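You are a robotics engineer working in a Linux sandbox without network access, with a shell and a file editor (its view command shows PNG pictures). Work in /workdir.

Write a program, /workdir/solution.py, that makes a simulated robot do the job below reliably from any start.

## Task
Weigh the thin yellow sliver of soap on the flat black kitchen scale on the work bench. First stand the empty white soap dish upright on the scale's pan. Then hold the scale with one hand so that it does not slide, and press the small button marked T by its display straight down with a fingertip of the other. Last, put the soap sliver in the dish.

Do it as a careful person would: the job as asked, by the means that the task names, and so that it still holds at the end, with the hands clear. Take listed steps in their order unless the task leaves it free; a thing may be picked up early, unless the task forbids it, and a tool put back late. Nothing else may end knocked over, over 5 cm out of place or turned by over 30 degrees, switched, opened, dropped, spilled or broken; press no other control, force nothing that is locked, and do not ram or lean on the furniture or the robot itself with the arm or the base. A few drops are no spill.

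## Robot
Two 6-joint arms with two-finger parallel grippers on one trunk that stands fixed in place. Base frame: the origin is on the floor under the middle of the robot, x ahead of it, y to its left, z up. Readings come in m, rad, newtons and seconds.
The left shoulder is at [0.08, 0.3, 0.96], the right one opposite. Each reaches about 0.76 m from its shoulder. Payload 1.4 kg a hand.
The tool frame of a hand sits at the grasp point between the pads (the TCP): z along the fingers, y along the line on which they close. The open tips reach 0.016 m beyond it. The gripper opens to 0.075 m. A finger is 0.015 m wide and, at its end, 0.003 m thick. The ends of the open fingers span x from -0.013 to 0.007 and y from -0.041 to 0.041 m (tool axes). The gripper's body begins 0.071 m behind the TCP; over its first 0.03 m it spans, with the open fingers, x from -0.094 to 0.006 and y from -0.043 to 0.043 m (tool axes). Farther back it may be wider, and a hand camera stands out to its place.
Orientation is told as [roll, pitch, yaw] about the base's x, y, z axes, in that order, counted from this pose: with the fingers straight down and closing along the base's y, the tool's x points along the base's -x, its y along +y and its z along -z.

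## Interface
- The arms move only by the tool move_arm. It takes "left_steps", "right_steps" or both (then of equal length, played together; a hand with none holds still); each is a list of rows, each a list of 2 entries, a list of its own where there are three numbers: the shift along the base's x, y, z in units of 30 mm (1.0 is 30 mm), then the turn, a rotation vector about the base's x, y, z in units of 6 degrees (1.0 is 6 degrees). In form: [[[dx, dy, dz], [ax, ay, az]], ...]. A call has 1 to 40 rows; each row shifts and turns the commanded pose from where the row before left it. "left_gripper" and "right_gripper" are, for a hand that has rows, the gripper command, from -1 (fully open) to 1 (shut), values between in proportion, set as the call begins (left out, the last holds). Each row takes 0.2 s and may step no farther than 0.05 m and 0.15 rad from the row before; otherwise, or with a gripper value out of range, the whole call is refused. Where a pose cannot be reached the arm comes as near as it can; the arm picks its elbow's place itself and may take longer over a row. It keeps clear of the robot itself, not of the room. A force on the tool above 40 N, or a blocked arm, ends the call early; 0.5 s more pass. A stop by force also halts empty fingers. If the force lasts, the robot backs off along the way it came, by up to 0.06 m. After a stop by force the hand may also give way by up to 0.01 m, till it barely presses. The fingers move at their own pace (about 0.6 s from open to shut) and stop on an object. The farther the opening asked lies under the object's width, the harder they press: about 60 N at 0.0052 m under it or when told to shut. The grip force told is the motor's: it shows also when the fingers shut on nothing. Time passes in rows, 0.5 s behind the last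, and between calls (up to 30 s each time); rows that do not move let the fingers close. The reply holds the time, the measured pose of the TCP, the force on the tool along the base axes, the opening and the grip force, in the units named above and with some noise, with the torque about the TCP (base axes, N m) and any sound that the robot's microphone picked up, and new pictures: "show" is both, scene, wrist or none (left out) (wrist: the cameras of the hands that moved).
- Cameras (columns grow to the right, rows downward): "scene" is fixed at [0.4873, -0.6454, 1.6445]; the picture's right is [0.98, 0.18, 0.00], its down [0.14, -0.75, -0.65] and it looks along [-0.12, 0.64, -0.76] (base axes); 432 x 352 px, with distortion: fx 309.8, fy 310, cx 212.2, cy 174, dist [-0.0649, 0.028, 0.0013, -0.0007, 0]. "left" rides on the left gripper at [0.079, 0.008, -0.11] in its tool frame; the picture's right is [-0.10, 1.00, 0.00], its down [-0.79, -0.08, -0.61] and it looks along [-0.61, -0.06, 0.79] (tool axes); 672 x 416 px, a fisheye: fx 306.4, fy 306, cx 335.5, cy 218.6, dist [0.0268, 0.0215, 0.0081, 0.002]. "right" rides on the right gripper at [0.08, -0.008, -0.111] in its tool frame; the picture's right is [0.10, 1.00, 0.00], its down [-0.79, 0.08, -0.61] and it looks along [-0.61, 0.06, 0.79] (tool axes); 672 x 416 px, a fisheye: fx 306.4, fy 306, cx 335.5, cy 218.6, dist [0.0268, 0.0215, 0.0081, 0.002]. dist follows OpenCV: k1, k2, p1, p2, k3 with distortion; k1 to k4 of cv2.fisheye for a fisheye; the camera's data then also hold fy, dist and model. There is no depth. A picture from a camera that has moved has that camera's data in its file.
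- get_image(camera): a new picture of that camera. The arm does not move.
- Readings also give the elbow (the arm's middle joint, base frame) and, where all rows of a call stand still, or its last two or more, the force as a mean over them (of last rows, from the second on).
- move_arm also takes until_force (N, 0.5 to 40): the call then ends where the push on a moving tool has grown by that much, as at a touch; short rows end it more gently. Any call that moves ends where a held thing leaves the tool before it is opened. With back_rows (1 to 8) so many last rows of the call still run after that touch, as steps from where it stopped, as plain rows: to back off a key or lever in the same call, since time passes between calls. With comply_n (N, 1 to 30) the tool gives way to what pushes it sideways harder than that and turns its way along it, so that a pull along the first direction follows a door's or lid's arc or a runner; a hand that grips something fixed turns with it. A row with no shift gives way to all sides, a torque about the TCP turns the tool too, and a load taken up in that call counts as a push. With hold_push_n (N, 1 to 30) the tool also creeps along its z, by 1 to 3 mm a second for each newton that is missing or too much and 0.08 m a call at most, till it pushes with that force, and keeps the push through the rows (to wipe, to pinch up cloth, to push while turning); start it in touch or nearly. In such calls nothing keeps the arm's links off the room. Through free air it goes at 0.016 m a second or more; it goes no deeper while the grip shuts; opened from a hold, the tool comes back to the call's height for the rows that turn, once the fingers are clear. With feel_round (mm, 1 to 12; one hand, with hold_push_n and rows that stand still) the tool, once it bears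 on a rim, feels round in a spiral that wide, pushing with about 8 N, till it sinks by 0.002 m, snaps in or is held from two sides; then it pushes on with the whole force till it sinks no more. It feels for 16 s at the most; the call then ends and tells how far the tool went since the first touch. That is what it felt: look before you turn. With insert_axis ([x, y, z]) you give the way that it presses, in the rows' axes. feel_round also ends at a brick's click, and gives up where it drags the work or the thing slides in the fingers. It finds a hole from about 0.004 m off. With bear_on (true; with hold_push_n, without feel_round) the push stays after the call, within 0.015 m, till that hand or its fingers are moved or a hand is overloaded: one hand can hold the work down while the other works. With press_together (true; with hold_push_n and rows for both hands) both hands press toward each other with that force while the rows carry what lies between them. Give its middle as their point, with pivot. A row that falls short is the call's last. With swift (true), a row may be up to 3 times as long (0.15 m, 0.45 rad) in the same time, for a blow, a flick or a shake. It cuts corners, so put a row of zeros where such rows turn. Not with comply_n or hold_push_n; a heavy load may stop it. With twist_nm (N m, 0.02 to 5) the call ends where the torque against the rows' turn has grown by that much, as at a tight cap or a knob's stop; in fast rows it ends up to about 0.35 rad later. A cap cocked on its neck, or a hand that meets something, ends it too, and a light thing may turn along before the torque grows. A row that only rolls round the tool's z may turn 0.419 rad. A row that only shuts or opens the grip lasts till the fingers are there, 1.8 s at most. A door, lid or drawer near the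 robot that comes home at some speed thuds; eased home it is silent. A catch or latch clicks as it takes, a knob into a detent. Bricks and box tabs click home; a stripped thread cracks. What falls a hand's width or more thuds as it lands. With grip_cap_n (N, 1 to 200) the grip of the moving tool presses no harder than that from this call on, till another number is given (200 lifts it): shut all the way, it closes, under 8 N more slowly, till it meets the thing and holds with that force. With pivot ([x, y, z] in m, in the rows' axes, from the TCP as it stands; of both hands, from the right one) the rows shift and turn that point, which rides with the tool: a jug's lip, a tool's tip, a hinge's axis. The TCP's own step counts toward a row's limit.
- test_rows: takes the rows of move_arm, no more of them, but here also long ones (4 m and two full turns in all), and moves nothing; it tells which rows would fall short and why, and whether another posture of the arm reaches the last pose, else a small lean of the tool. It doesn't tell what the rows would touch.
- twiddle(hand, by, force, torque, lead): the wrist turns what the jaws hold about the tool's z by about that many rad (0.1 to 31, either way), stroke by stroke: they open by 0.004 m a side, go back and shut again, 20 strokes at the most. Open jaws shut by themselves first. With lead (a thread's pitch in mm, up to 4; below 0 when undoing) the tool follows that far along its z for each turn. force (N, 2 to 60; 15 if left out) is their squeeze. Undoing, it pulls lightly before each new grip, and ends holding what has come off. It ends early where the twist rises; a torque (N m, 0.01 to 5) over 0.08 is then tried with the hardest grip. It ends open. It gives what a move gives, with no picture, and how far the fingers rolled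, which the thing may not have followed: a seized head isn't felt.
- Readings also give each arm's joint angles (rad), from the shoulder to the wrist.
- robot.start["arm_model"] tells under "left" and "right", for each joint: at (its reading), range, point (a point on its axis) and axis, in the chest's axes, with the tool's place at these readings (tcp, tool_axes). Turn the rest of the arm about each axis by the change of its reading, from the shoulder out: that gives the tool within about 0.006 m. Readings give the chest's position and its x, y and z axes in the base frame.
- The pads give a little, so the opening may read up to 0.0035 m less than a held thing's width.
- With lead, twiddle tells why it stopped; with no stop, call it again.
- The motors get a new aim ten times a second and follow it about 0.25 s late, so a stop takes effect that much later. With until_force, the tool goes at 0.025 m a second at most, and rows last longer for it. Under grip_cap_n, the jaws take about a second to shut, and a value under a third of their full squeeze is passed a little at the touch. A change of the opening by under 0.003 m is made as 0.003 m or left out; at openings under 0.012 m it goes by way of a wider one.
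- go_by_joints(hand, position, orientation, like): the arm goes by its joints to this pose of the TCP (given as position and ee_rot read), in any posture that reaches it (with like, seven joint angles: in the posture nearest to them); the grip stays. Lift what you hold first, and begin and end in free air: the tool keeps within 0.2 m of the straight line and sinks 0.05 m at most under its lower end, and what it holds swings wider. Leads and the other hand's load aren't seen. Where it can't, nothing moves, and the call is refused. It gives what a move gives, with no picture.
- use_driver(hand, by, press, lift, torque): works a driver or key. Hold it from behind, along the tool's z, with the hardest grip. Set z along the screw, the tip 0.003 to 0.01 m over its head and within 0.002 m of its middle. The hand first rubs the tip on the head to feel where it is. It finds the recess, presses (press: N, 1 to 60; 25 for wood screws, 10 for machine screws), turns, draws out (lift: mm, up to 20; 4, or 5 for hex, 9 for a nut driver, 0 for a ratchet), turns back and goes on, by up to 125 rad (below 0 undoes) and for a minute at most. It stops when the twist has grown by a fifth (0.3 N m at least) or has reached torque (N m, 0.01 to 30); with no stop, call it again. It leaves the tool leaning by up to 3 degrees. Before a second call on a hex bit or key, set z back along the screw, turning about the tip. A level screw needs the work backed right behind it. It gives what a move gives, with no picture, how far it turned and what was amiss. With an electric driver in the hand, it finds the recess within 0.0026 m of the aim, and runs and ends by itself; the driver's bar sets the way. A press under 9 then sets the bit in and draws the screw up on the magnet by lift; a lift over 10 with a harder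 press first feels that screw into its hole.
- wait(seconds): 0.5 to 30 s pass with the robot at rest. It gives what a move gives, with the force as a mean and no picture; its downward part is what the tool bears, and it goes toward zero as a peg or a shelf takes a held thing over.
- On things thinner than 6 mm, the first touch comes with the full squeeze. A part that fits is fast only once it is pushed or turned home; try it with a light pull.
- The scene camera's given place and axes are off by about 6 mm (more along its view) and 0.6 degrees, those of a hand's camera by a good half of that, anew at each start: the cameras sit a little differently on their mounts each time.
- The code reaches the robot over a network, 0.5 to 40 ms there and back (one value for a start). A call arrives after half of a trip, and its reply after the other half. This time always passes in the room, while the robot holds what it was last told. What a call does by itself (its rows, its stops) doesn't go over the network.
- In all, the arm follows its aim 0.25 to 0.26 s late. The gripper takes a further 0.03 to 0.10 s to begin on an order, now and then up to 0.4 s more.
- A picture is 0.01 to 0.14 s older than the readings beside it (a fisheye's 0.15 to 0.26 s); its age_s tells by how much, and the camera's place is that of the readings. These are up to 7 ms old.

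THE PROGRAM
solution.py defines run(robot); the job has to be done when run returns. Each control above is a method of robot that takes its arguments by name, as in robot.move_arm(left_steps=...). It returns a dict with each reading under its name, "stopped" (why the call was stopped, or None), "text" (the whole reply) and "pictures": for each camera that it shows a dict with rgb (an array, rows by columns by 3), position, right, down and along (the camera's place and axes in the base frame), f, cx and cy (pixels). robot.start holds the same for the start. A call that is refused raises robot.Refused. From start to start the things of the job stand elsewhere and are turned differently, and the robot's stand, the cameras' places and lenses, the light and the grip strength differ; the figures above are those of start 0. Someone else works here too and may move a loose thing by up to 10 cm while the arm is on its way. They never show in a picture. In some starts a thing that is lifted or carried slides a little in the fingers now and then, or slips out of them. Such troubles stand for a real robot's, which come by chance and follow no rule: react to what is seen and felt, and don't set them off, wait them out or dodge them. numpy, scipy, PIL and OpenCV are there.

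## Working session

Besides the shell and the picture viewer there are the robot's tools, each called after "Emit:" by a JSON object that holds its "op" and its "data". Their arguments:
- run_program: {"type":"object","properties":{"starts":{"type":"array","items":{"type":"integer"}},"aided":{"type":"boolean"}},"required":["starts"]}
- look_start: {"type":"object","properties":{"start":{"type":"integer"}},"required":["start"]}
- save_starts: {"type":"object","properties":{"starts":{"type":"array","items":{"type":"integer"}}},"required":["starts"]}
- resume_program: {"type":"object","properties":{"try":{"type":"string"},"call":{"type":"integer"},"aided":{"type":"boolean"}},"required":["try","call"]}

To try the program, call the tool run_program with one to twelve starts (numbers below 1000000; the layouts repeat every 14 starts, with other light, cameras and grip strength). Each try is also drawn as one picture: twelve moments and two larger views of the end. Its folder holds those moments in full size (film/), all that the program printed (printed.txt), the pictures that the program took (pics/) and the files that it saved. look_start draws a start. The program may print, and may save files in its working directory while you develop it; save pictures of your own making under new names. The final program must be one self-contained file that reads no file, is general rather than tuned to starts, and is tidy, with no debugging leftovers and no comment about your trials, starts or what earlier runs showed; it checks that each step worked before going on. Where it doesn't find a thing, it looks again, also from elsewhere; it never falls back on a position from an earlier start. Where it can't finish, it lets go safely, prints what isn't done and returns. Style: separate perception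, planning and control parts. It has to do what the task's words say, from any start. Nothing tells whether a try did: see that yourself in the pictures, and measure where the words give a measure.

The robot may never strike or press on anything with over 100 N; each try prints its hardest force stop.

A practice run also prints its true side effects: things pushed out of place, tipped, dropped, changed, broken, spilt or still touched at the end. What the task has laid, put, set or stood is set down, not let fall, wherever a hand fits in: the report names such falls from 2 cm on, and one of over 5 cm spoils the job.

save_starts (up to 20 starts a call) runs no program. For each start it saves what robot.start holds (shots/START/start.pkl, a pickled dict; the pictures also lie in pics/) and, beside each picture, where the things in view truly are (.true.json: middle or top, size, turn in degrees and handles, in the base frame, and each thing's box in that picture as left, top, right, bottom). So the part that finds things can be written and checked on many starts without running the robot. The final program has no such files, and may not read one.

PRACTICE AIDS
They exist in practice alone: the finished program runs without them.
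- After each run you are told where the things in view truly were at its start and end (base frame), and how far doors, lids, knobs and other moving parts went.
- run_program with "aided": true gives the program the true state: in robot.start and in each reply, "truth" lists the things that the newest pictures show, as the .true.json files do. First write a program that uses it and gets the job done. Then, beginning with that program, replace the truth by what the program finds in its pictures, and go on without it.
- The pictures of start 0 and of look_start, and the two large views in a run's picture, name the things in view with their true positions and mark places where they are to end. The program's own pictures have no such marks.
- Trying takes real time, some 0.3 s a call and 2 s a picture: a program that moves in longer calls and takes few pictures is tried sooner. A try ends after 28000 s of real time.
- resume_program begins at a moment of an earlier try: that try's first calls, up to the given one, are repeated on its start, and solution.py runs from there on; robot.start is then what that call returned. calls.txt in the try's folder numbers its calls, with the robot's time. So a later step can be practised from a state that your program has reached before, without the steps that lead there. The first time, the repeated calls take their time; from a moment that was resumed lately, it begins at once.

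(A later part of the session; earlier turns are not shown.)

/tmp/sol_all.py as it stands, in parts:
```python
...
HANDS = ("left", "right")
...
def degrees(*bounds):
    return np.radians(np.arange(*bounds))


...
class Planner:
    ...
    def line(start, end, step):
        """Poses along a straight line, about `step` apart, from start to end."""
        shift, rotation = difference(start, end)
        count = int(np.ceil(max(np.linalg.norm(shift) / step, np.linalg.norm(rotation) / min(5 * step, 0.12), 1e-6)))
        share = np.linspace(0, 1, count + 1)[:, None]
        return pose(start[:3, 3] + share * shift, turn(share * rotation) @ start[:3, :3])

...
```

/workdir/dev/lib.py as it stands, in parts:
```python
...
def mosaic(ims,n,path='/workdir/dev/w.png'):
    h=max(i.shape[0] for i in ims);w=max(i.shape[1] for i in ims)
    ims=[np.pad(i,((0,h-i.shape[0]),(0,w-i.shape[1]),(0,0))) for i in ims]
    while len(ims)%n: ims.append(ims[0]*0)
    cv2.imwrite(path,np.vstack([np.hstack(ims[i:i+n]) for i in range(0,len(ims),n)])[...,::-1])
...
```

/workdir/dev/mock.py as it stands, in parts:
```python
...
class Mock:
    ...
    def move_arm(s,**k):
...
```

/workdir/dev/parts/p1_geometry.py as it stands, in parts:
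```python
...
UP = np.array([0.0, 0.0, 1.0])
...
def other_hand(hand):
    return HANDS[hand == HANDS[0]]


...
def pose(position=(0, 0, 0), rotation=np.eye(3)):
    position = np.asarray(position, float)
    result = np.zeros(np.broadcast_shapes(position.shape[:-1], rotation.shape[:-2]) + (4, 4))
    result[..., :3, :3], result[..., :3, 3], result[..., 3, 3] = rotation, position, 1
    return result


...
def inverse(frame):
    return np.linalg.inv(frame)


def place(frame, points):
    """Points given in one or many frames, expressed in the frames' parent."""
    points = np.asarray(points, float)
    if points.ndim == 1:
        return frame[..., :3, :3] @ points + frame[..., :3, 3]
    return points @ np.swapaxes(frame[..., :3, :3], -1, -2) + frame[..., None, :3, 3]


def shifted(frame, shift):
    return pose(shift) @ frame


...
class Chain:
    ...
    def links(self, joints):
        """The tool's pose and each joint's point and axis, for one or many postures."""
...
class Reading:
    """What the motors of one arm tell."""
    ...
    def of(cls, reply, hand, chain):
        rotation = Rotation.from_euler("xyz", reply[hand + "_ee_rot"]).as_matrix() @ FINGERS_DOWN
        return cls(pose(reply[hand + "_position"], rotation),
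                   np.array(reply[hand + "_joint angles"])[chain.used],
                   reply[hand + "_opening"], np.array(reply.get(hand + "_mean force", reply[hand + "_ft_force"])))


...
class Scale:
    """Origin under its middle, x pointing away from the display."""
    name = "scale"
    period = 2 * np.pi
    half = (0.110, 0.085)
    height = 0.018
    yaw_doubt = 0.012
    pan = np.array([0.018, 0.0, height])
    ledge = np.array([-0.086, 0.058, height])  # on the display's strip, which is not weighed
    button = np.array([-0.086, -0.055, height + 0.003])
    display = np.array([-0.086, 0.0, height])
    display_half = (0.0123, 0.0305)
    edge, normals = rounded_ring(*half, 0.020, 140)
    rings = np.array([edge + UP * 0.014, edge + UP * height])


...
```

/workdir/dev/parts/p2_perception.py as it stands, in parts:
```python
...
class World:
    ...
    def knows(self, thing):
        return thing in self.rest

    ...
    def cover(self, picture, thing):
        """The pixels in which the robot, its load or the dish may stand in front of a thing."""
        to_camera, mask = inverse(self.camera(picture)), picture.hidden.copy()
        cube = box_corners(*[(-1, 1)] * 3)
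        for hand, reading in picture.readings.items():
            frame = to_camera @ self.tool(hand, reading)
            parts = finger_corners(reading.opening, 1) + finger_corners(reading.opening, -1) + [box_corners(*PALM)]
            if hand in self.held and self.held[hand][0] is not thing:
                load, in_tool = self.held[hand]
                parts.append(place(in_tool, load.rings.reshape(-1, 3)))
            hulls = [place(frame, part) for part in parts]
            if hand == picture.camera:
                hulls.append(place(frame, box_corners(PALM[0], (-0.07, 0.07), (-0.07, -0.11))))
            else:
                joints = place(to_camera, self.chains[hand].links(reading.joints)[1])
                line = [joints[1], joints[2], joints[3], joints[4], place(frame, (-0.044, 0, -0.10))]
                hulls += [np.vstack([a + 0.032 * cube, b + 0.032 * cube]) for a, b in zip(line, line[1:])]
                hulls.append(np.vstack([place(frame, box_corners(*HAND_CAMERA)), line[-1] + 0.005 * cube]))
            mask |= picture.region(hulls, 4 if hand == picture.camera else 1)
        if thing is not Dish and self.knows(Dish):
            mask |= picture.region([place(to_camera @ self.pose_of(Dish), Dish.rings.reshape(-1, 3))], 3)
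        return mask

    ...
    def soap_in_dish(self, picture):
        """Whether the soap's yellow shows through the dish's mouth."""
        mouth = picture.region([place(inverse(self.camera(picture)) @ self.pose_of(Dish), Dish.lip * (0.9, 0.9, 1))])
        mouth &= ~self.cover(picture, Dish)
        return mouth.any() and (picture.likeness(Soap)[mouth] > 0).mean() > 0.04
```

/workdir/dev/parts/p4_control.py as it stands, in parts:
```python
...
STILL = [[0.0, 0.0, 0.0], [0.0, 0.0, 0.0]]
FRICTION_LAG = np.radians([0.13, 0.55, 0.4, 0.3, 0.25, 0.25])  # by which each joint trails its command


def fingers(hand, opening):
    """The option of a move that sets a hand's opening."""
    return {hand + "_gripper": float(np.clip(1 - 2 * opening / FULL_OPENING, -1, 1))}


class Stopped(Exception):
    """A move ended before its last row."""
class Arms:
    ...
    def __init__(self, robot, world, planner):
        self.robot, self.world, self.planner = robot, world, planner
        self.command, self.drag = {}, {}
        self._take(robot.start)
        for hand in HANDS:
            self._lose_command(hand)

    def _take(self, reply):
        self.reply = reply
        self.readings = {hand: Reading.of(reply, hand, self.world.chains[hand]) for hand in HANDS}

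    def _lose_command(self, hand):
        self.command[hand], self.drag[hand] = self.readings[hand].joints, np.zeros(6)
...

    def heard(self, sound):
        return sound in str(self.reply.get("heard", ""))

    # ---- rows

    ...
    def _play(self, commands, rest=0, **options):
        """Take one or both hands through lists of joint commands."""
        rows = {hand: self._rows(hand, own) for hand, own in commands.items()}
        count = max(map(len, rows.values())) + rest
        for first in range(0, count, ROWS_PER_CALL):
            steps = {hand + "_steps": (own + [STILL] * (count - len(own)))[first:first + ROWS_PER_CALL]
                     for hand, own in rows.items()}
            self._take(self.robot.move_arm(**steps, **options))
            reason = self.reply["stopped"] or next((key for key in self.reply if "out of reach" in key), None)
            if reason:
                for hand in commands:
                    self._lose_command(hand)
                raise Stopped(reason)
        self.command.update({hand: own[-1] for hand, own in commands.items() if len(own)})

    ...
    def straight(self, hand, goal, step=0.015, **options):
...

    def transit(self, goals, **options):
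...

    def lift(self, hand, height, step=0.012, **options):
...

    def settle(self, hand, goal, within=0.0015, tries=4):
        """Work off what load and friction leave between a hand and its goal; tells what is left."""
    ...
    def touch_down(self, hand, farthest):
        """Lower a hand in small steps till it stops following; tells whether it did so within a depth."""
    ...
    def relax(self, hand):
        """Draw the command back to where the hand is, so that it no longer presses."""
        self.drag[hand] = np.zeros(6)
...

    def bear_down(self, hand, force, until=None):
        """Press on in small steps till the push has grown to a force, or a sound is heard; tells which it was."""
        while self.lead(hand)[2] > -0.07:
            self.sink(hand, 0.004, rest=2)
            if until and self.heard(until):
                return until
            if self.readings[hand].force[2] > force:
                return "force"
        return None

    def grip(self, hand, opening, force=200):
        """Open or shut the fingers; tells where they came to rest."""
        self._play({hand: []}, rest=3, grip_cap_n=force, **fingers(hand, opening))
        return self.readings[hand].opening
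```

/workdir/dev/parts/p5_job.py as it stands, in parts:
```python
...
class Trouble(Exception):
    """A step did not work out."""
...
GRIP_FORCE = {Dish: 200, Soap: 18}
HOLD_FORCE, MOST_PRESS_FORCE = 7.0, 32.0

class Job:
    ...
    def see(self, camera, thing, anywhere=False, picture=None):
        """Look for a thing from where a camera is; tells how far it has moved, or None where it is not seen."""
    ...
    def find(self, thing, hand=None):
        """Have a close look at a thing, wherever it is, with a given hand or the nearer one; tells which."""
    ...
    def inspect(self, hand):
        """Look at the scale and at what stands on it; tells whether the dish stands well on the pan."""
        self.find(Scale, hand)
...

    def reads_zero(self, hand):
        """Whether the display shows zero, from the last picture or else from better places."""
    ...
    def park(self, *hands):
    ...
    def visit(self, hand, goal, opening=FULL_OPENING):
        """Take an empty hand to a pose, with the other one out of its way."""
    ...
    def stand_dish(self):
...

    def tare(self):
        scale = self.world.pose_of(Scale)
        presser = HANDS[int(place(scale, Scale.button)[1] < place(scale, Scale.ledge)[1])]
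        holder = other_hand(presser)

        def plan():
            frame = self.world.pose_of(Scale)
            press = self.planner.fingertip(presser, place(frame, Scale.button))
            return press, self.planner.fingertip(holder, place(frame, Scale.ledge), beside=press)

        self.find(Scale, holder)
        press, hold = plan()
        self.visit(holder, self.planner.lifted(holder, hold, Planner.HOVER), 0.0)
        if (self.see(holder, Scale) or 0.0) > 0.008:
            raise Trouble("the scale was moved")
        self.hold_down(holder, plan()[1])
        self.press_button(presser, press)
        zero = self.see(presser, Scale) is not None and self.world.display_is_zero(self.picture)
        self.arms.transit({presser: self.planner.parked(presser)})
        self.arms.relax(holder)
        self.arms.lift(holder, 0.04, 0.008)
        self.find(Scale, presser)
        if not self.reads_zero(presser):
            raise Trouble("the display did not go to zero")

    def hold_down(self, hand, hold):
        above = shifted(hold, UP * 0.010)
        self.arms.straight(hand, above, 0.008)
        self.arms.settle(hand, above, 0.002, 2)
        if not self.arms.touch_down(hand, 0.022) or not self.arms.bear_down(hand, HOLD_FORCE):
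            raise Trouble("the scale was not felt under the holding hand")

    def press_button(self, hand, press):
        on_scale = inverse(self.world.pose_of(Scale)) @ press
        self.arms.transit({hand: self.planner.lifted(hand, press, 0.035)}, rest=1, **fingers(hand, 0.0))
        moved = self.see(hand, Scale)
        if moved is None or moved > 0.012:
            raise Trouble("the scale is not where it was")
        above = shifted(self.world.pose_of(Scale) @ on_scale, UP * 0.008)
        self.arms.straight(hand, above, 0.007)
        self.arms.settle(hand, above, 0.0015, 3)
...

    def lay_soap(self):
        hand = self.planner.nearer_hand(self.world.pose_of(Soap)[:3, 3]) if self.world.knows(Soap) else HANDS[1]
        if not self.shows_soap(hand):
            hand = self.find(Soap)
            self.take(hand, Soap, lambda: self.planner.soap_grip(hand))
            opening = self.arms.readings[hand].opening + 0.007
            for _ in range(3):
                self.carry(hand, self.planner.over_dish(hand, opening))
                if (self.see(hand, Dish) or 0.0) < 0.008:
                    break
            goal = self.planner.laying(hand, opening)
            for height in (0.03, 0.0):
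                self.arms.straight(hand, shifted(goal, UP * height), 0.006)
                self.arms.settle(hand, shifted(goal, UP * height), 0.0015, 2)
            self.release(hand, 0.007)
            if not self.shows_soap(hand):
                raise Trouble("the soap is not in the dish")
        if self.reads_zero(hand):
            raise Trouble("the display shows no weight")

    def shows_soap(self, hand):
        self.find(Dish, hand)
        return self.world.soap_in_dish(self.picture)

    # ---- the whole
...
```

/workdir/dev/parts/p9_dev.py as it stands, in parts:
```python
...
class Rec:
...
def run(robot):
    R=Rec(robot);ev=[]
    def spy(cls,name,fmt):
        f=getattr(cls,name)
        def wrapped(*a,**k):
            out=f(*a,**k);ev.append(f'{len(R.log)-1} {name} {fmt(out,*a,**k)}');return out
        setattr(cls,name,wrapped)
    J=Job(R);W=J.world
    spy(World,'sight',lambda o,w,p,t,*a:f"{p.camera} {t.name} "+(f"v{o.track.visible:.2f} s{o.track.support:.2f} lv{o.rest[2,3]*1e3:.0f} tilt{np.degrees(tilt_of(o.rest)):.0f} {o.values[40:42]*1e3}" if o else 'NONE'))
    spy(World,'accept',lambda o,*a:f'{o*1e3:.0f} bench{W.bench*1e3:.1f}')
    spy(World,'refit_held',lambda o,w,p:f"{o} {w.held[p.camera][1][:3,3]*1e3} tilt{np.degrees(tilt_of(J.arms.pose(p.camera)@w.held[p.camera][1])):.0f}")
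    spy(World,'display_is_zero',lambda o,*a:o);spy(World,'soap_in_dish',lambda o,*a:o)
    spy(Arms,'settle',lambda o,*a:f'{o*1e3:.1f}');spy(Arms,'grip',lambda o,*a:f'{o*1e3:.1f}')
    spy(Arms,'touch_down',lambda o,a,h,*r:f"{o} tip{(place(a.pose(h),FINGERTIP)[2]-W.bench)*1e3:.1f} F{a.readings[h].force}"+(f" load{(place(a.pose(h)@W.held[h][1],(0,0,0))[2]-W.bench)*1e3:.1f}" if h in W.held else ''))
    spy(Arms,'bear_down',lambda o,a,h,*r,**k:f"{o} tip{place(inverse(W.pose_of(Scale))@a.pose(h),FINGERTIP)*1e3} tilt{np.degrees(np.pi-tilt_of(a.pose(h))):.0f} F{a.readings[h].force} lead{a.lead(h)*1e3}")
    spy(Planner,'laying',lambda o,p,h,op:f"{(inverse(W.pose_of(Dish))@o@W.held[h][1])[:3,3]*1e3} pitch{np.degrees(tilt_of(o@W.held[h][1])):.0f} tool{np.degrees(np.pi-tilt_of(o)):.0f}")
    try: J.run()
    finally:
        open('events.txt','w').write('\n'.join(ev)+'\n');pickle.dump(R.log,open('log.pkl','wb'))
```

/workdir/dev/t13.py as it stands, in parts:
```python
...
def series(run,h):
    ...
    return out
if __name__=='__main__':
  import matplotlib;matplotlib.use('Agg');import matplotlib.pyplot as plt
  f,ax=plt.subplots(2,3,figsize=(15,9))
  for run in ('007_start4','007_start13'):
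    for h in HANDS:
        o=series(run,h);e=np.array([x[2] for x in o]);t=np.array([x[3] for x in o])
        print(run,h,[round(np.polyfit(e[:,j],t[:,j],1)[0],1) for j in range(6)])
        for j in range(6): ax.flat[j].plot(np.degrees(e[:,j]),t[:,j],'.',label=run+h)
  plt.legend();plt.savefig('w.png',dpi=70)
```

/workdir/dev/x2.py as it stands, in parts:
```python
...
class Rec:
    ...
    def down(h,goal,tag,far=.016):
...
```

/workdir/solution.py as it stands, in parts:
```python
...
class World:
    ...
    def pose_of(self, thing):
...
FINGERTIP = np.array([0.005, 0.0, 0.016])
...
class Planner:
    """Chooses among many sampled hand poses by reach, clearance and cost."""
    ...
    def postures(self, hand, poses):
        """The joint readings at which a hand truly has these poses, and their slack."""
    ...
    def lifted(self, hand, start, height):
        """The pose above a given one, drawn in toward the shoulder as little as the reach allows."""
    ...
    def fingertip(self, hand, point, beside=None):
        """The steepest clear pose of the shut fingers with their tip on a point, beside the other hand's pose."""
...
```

```bash
cd /workdir/dev; python - <<'E'
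s=open('t13.py').read()
s=s[:s.index("if __name__")]+'''if __name__=='__main__':
  ims=[np.full((400,500,3),255,np.uint8) for j in range(6)];cols=iter([(255,0,0),(0,160,0),(0,0,255),(200,0,200)]);D=[]
  for run in ('007_start4','007_start13'):
    for h in HANDS:
        o=series(run,h);e=np.array([x[2] for x in o]);t=np.array([x[3] for x in o]);D.append((e,t))
        print(run,h,np.array([np.polyfit(e[:,j],t[:,j],1)[0] for j in range(6)]),np.array([np.corrcoef(e[:,j],t[:,j])[0,1] for j in range(6)]))
  for (e,t),c in zip(D,cols):
    for j in range(6):
        se=max(np.abs(x[0][:,j]).max() for x in D);st=max(np.abs(x[1][:,j]).max() for x in D)
        for a,b in zip(e[:,j],t[:,j]): cv2.circle(ims[j],(int(250+240*a/se),int(200-190*b/st)),2,c,-1)
        cv2.putText(ims[j],f'j{j} {np.degrees(se):.1f}deg {st:.2f}Nm',(5,18),0,.6,(0,0,0),1);cv2.line(ims[j],(250,0),(250,400),(200,)*3);cv2.line(ims[j],(0,200),(500,200),(200,)*3)
  mosaic(ims,3)
'''
open('t13.py','w').write(s)
E
OMP_NUM_THREADS=1 python t13.py
```

```text
007_start4 left [12.4  81.23 62.18 10.93  5.86  4.38] [0.15 0.86 0.76 0.5  0.25 0.27]
007_start4 right [ 17.1   69.03  98.25 -22.26  -5.55   1.76] [ 0.24  0.68  0.66 -0.34 -0.22  0.09]
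007_start13 left [ 4.73 80.25 64.84  9.53  7.07  3.65] [0.04 0.92 0.79 0.58 0.29 0.23]
007_start13 right [ 24.18  10.51  49.26  11.67 -11.98   8.21] [ 0.5   0.11  0.37  0.12 -0.51  0.71]
```

View /workdir/dev/w.png

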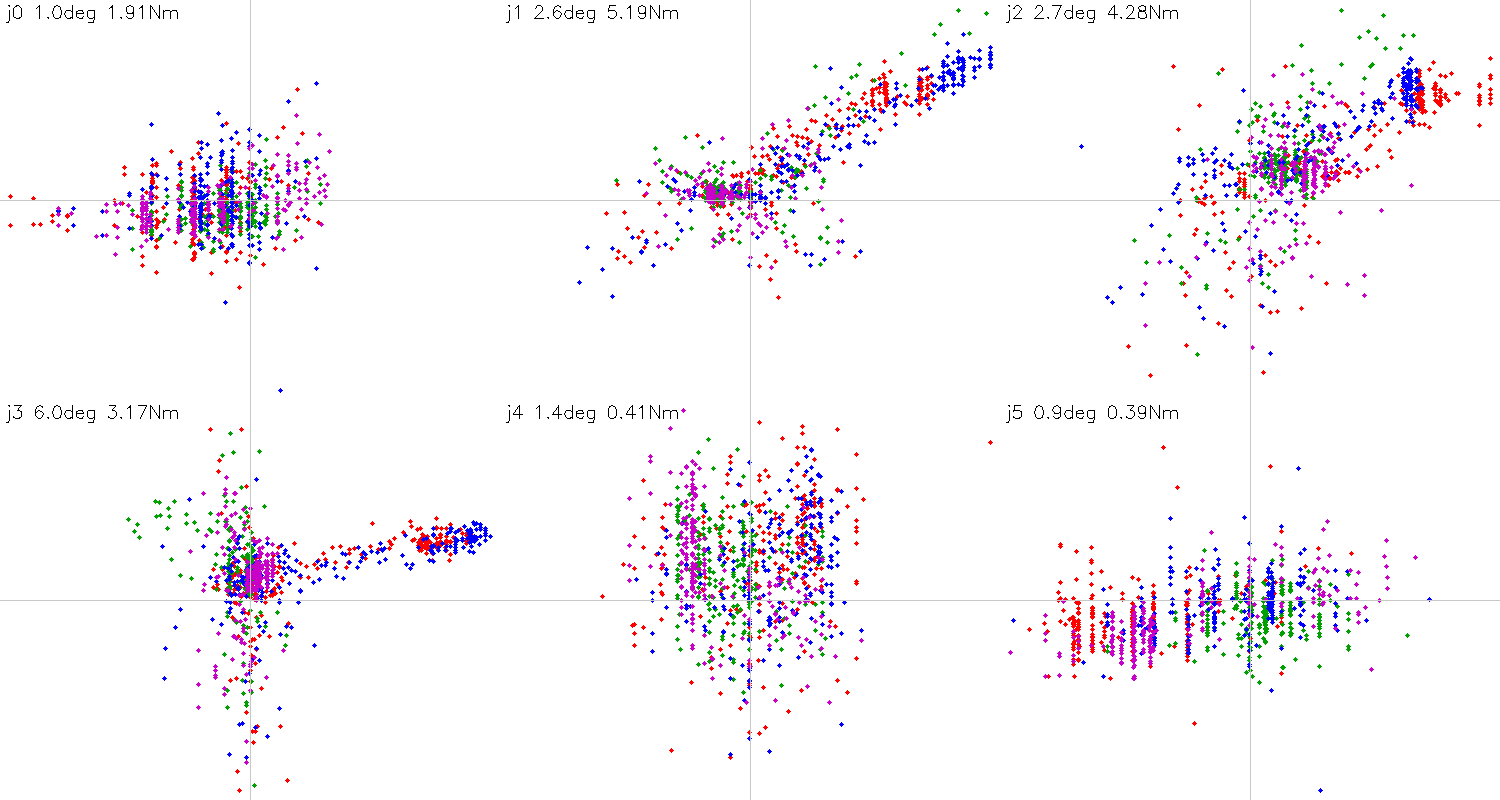

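```bash
cd /workdir/dev; python - <<'E'
import re
p='parts/p4_control.py';s=open(p).read()
s=s.replace('''FRICTION_LAG = np.radians([0.13, 0.55, 0.4, 0.3, 0.25, 0.25])  # by which each joint trails its command
''','''FRICTION_LAG = np.radians([0.13, 0.55, 0.4, 0.3, 0.25, 0.25])  # by which each joint trails its command
STIFFNESS = np.array([80.0, 80.0, 80.0, 10.0, 10.0, 10.0])  # of the joints, in N m per rad
''')
s=s.replace('''        self.command, self.drag = {}, {}
''','''        self.command, self.drag = {}, {}
        self.clicks = 0  # how many have been heard
''')
s=s.replace('''        self.reply = reply
        self.readings = {hand: Reading.of(reply, hand, self.world.chains[hand]) for hand in HANDS}
''','''        self.readings = {hand: Reading.of(reply, hand, self.world.chains[hand]) for hand in HANDS}
        self.clicks += "click" in str(reply.get("heard", ""))
''')
s=s.replace('''    def heard(self, sound):
        return sound in str(self.reply.get("heard", ""))

''','')
s=s.replace('''            self._take(self.robot.move_arm(**steps, **options))
            reason = self.reply["stopped"] or next((key for key in self.reply if "out of reach" in key), None)
            if reason:
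''','''            try:
                reply = self.robot.move_arm(**steps, **options)
            except self.robot.Refused as refusal:
                raise Stopped(refusal) from refusal
            self._take(reply)
            reason = reply["stopped"] or next((key for key in reply if "out of reach" in key), None)
            if reason:
''')
a=s.index('    def bear_down');b=s.index('    def grip')
s=s[:a]+'''    def push(self, hand, goal, force):
        """Bend the joints so that the fingertip, resting on something above or below a goal, pushes straight down."""
        resting = shifted(goal, UP * place(inverse(pose(place(goal, FINGERTIP))) @ self.pose(hand), FINGERTIP)[2])
        joints = self.planner.postures(hand, resting)[0]
        tool, points, axes = self.world.chains[hand].links(joints)
        levers = np.cross(axes, place(tool, FINGERTIP) - points)[:, 2]
        self.drag[hand] = np.zeros(6)
        self._play({hand: np.linspace(self.command[hand], joints - force * levers / STIFFNESS, 4)[1:]}, rest=2)

'''+s[b:]
open(p,'w').write(s)

p='parts/p1_geometry.py';s=open(p).read()
s=s.replace("ledge = np.array([-0.086, 0.058, height])","ledge = np.array([-0.094, 0.058, height])")
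open(p,'w').write(s)

p='parts/p5_job.py';s=open(p).read()
a=s.index('    def tare');b=s.index('    def lay_soap')
s=s[:a]+'''    def tare(self):
        scale = self.world.pose_of(Scale)
        presser = HANDS[int(place(scale, Scale.button)[1] < place(scale, Scale.ledge)[1])]
        holder = other_hand(presser)

        def plan():
            frame = self.world.pose_of(Scale)
            press = self.planner.fingertip(presser, place(frame, Scale.button))
            return press, self.planner.fingertip(holder, place(frame, Scale.ledge), beside=press)

        if not self.inspect(holder):
            self.stand_dish()
        self.visit(holder, self.planner.lifted(holder, plan()[1], Planner.HOVER), 0.0)
        if (self.see(holder, Scale) or 0.0) > 0.008:
            raise Trouble("the scale was moved")
        press, hold = plan()
        self.hold_down(holder, hold)
        self.press_button(presser, press)
        self.park(presser)
        self.arms.relax(holder)
        self.arms.lift(holder, 0.04, 0.008)
        self.find(Scale, presser)
        if not self.reads_zero(presser):
            raise Trouble("the display did not go to zero")

    def touch_scale(self, hand, goal):
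        above = shifted(goal, UP * 0.010)
        self.arms.straight(hand, above, 0.008)
        self.arms.settle(hand, above, 0.0015, 3)
        if not self.arms.touch_down(hand, 0.020):
            raise Trouble(f"the {hand} fingertip did not meet the scale")

    def hold_down(self, hand, hold):
        self.touch_scale(hand, hold)
        self.arms.push(hand, hold, HOLD_FORCE)
        astray = place(self.arms.pose(hand), FINGERTIP) - place(hold, FINGERTIP)
        if np.linalg.norm(astray) > 0.014 or self.arms.readings[hand].force[2] < HOLD_FORCE / 2:
            raise Trouble("the holding hand does not bear on the scale")

    def press_button(self, hand, press):
        on_scale = inverse(self.world.pose_of(Scale)) @ press
        self.arms.transit({hand: self.planner.lifted(hand, press, 0.035)}, rest=1, **fingers(hand, 0.0))
        moved = self.see(hand, Scale)
        if moved is None or moved > 0.012:
            raise Trouble("the scale is not where it was")
        press, clicks = self.world.pose_of(Scale) @ on_scale, self.arms.clicks
        self.touch_scale(hand, press)
        for force in PRESS_FORCES:
            self.arms.push(hand, press, force)
            if self.arms.clicks > clicks:
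                break
        self.arms.relax(hand)
        self.arms.lift(hand, 0.035, 0.008)
        if self.arms.clicks == clicks:
            raise Trouble("the button did not click")

'''+s[b:]
s=s.replace("HOLD_FORCE, MOST_PRESS_FORCE = 7.0, 32.0","HOLD_FORCE = 9.0\nPRESS_FORCES = (7, 10, 14, 19, 25, 32)")
open(p,'w').write(s)

p='parts/p9_dev.py';s=open(p).read()
s=s.replace("spy(Arms,'bear_down',lambda o,a,h,*r,**k:f\"{o} tip","spy(Arms,'push',lambda o,a,h,g,f:f\"{f} clicks{a.clicks} tip")
open(p,'w').write(s)
E
cat build.sh; cat parts/p[1-59]_*.py > ../solution.py; python -c "import ast;ast.parse(open('../solution.py').read())"
```

```text
#!/bin/bash
cd /workdir/dev/parts; cat "$@" > /workdir/solution.py
```

Emit:
{"op": "run_program", "data": {"starts": [4,13], "aided": true}}

```text
start 4: the program ran to its end; ended at 131 s after 95 calls; force stops 0; side effects: none; picture: runs/008_start4/film.png
truly, at the start (base frame, m): soap dish middle [0.485, 0.149, 0.883], turned 97.0 degrees; kitchen scale pan top [0.538, -0.02, 0.878], turned -90.0 degrees; kitchen scale middle [0.52, -0.02, 0.869], turned -90.0 degrees; kitchen scale tare button middle [0.434, -0.075, 0.879], slid to -0.0 (shut 0.0, open 0.002); soap sliver middle [0.41, -0.186, 0.866], turned 26.0 degrees; soap dish top [0.485, 0.149, 0.865], turned 97.0 degrees; folded glasses middle [0.66, 0.39, 0.881], turned -98.0 degrees; rechargeable battery middle [0.67, -0.22, 0.885], turned 90.0 degrees; rechargeable battery middle [0.65, -0.17, 0.885], turned 90.0 degrees; carbon monoxide alarm middle [0.701, -0.331, 0.899], turned -100.0 degrees; alarm test button middle [0.703, -0.312, 0.937], slid to -0.0 (shut 0.0, open 0.003); refill pot middle [0.68, -0.46, 0.9], turned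 90.0 degrees; rechargeable battery middle [0.67, -0.12, 0.885], turned 90.0 degrees; measuring jug middle [0.7, 0.2, 0.932], turned -170.0 degrees; rechargeable battery middle [0.65, -0.07, 0.885], turned 90.0 degrees; travel pot middle [0.66, -0.545, 0.892], turned 90.0 degrees
truly, at the end (base frame, m): soap dish middle [0.54, -0.024, 0.901], turned 34.0 degrees; kitchen scale pan top [0.538, -0.02, 0.878], turned -90.0 degrees; kitchen scale middle [0.52, -0.02, 0.869], turned -90.0 degrees; kitchen scale tare button middle [0.434, -0.075, 0.879], slid to -0.0 (shut 0.0, open 0.002); soap sliver middle [0.541, -0.023, 0.888], turned 36.0 degrees; soap dish top [0.54, -0.024, 0.883], turned 34.0 degrees; folded glasses middle [0.66, 0.39, 0.881], turned -98.0 degrees; refill pot middle [0.68, -0.46, 0.9], turned 90.0 degrees; travel pot middle [0.66, -0.545, 0.892], turned 90.0 degrees
truly, parts that move: kitchen scale tare button slides from 0 (shut) to 2 (open) mm: -0 at the start, -0 to 2 on the way, -0 at the end; alarm test button slides from 0 (shut) to 3 (open) mm: -0 at the start, -0 to -0 on the way, -0 at the end; dental drawer slides from 0 (shut) to 350 (open) mm: 0 at the start, 0 to 0 on the way, 0 at the end; alarm battery contact slides from 0 (shut) to 2 (open) mm: -0 at the start, -0 to -0 on the way, -0 at the end; alarm battery cover turns from 0 (shut) to 165 (open) degrees: 165 at the start, 165 to 165 on the way, 165 at the end; tester contact slides from 0 (shut) to 2 (open) mm: -0 at the start, -0 to -0 on the way, -0 at the end
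Done: the soap lies in the dish on the tared scale.

start 13: the program ran to its end; ended at 140 s after 94 calls; force stops 0; side effects: none; picture: runs/008_start13/film.png
truly, at the start (base frame, m): soap dish middle [0.445, 0.207, 0.883], turned 138.0 degrees; kitchen scale pan top [0.588, -0.07, 0.878], turned -90.0 degrees; kitchen scale middle [0.57, -0.07, 0.869], turned -90.0 degrees; kitchen scale tare button middle [0.484, -0.125, 0.879], slid to -0.0 (shut 0.0, open 0.002); soap sliver middle [0.453, -0.283, 0.866], turned 164.0 degrees; soap dish top [0.445, 0.207, 0.865], turned 138.0 degrees; rechargeable battery middle [0.7, -0.22, 0.885], turned 90.0 degrees; rechargeable battery middle [0.72, -0.27, 0.885], turned 90.0 degrees; rechargeable battery middle [0.72, -0.17, 0.885], turned 90.0 degrees; rechargeable battery middle [0.7, -0.12, 0.885], turned 90.0 degrees; carbon monoxide alarm middle [0.751, -0.381, 0.899], turned -100.0 degrees; alarm test button middle [0.753, -0.362, 0.937], slid to -0.0 (shut 0.0, open 0.003); dental drawer middle [0.582, -0.05, 0.665], slid to 0.0 (shut 0.0, open 0.35); folded glasses middle [0.71, 0.34, 0.881], turned -98.0 degrees; refill pot middle [0.73, -0.51, 0.9], turned 90.0 degrees; rechargeable battery middle [0.72, -0.07, 0.885], turned 90.0 degrees
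truly, at the end (base frame, m): soap dish middle [0.59, -0.072, 0.901], turned 30.0 degrees; kitchen scale pan top [0.588, -0.07, 0.878], turned -90.0 degrees; kitchen scale middle [0.57, -0.07, 0.869], turned -90.0 degrees; kitchen scale tare button middle [0.484, -0.125, 0.879], slid to -0.0 (shut 0.0, open 0.002); soap sliver middle [0.587, -0.072, 0.888], turned -147.0 degrees; soap dish top [0.59, -0.072, 0.883], turned 30.0 degrees
truly, parts that move: kitchen scale tare button slides from 0 (shut) to 2 (open) mm: -0 at the start, -0 to 2 on the way, -0 at the end; alarm test button slides from 0 (shut) to 3 (open) mm: -0 at the start, -0 to -0 on the way, -0 at the end; dental drawer slides from 0 (shut) to 350 (open) mm: 0 at the start, 0 to 0 on the way, 0 at the end; ultrasonic start button slides from 0 (shut) to 3 (open) mm: -0 at the start, -0 to -0 on the way, -0 at the end; alarm battery contact slides from 0 (shut) to 2 (open) mm: -0 at the start, -0 to -0 on the way, -0 at the end; alarm battery cover turns from 0 (shut) to 165 (open) degrees: 165 at the start, 165 to 165 on the way, 165 at the end
Done: the soap lies in the dish on the tared scale.
```

```bash
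cd /workdir; sed -n '22,200p' runs/008_start4/events.txt | grep -v accept; echo; sed -n '22,200p' runs/008_start13/events.txt | grep -v accept
```

```text
25 grip 21.7
29 sight right scale v0.90 s0.86 lv0 tilt0 [512.5 -14.2]
29 sight right dish v1.00 s0.92 lv18 tilt0 [533.3 -25.7]
32 sight left scale v0.76 s1.00 lv0 tilt0 [514.4 -22.2]
32 sight left dish v0.90 s1.00 lv18 tilt0 [534.2 -24.8]
34 sight left scale v0.83 s0.77 lv0 tilt0 [512. -23.]
38 settle 1.6
44 touch_down True tip20.7 F[0.2 1.1 2.7]
45 push 9.0 clicks0 tip[-96.2  55.9  18.3] tilt45 F[ 2.1 -1.8  6.6] lead[-36.1  30.5 -51. ]
47 sight right scale v0.78 s0.92 lv0 tilt0 [510.2 -20.8]
48 settle 1.5
55 touch_down True tip18.5 F[5.3 3.2 5.7]
56 push 7 clicks1 tip[-86.2 -56.2  18. ] tilt6 F[0.6 0.4 6.3] lead[ -6.3  -3.2 -20.4]
64 sight right scale v0.68 s1.00 lv0 tilt0 [513.7 -20.8]
64 display_is_zero True
66 sight right dish v1.00 s0.88 lv18 tilt0 [532.8 -28.4]
66 soap_in_dish False
68 sight right soap v1.00 s1.00 lv0 tilt0 [ 401.7 -187.4]
70 sight right soap v1.00 s1.00 lv0 tilt0 [ 405.7 -184.8]
71 settle 0.8
76 touch_down True tip2.5 F[-0.9  0.1  9.8]
78 grip 39.4
79 settle 3.3
80 refit_held True [ 7.5  0.  18.5] tilt0
80 laying [-4. -0.  9.] pitch0 tool30
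81 settle 1.5
82 refit_held False [ 7.5  0.  18.5] tilt0
83 sight right dish v0.76 s0.92 lv18 tilt0 [534.2 -22. ]
83 laying [-4. -0.  9.] pitch0 tool30
85 settle 0.8
86 settle 0.5
87 grip 46.4
90 sight right dish v1.00 s0.95 lv18 tilt0 [535.5 -22.2]
90 soap_in_dish True
90 display_is_zero None
92 sight right scale v0.88 s1.00 lv0 tilt0 [516.3 -15.8]
92 display_is_zero False

24 grip 24.1
28 sight right scale v0.64 s1.00 lv0 tilt0 [591. -76.]
28 sight right dish v1.00 s0.94 lv18 tilt0 [598.3 -71.8]
31 sight left scale v0.73 s1.00 lv0 tilt0 [576.1 -72.7]
31 sight left dish v1.00 s1.00 lv18 tilt0 [595.8 -72.9]
33 sight left scale v0.82 s0.70 lv0 tilt0 [582.4 -77.6]
34 settle 1.3
39 touch_down True tip20.2 F[-0.7  0.5  4.5]
40 push 9.0 clicks0 tip[-93.1  58.5  17.7] tilt45 F[-3.   1.6  7.1] lead[-37.7  28.2 -54.9]
42 sight right scale v0.77 s0.98 lv0 tilt0 [580.  -68.3]
45 settle 1.0
51 touch_down True tip21.4 F[8.4 3.2 5. ]
52 push 7 clicks1 tip[-85.3 -55.1  20.9] tilt13 F[-3.5 -1.4  5.2] lead[ -6.3  -2.8 -21.4]
60 sight right scale v0.75 s1.00 lv0 tilt0 [581.3 -67.7]
60 display_is_zero True
62 sight right dish v1.00 s0.86 lv18 tilt0 [601.9 -72.2]
62 soap_in_dish False
64 sight right soap v1.00 s1.00 lv0 tilt0 [ 469.  -281.3]
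66 sight right soap v1.00 s0.93 lv0 tilt0 [ 472.5 -280.5]
67 settle 1.3
72 touch_down True tip2.4 F[-2.8  0.8  7.7]
74 grip 39.4
75 settle 1.4
76 refit_held True [13.4  0.1 21.4] tilt14
76 laying [ 0.   0.  15.2] pitch12 tool42
77 settle 1.3
78 refit_held False [13.4  0.1 21.4] tilt12
79 sight right dish v0.75 s0.90 lv18 tilt0 [604.2 -64.5]
79 laying [ 0.   0.  15.2] pitch12 tool42
82 settle 0.6
85 settle 1.9
86 grip 46.4
89 sight right dish v1.00 s0.96 lv18 tilt0 [605.1 -67.8]
89 soap_in_dish True
89 display_is_zero None
91 sight right scale v0.87 s1.00 lv0 tilt0 [586.4 -66. ]
91 display_is_zero False
```

View /workdir/runs/008_start13/film.png

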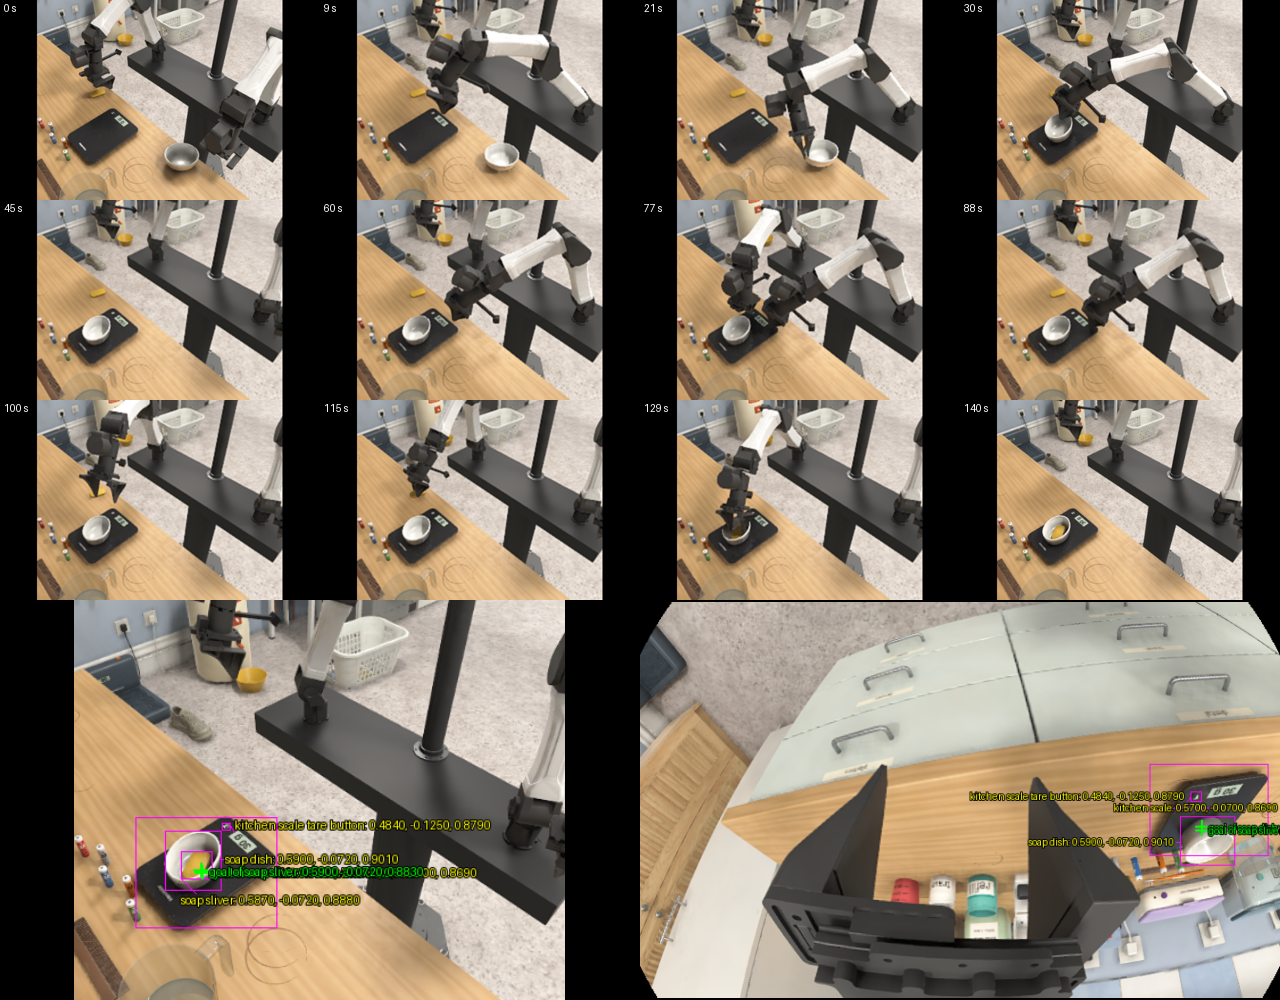

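```bash
cd /workdir/dev; python - <<'E'
p='parts/p2_perception.py';s=open(p).read()
s=s.replace("        if thing is not Dish and self.knows(Dish):\n","        if thing is not Dish and self.knows(Dish) and thing not in [load for load, _ in self.held.values()]:\n")
open(p,'w').write(s)
p='parts/p5_job.py';s=open(p).read()
s=s.replace('''        self.find(Dish, hand)
        return self.world.soap_in_dish(self.picture)
''','''        if not self.inspect(hand):
            self.stand_dish()
        return self.world.soap_in_dish(self.picture)
''')
open(p,'w').write(s)
E
cat parts/p[1-59]_*.py > ../solution.py
cat > ev.sh <<'E'
#!/bin/bash
# compact event view
for r in "$@"; do for d in /workdir/runs/$r; do echo "== $d"; grep -v 'accept 0 ' $d/events.txt | awk '{k=$2; if(k=="settle"&&$3<4) next; if(k=="sight"&&$5!="NONE"&&substr($6,2)+0>0.8) next; print}'; done; done
E
chmod +x ev.sh
```

```text
(no output)
```

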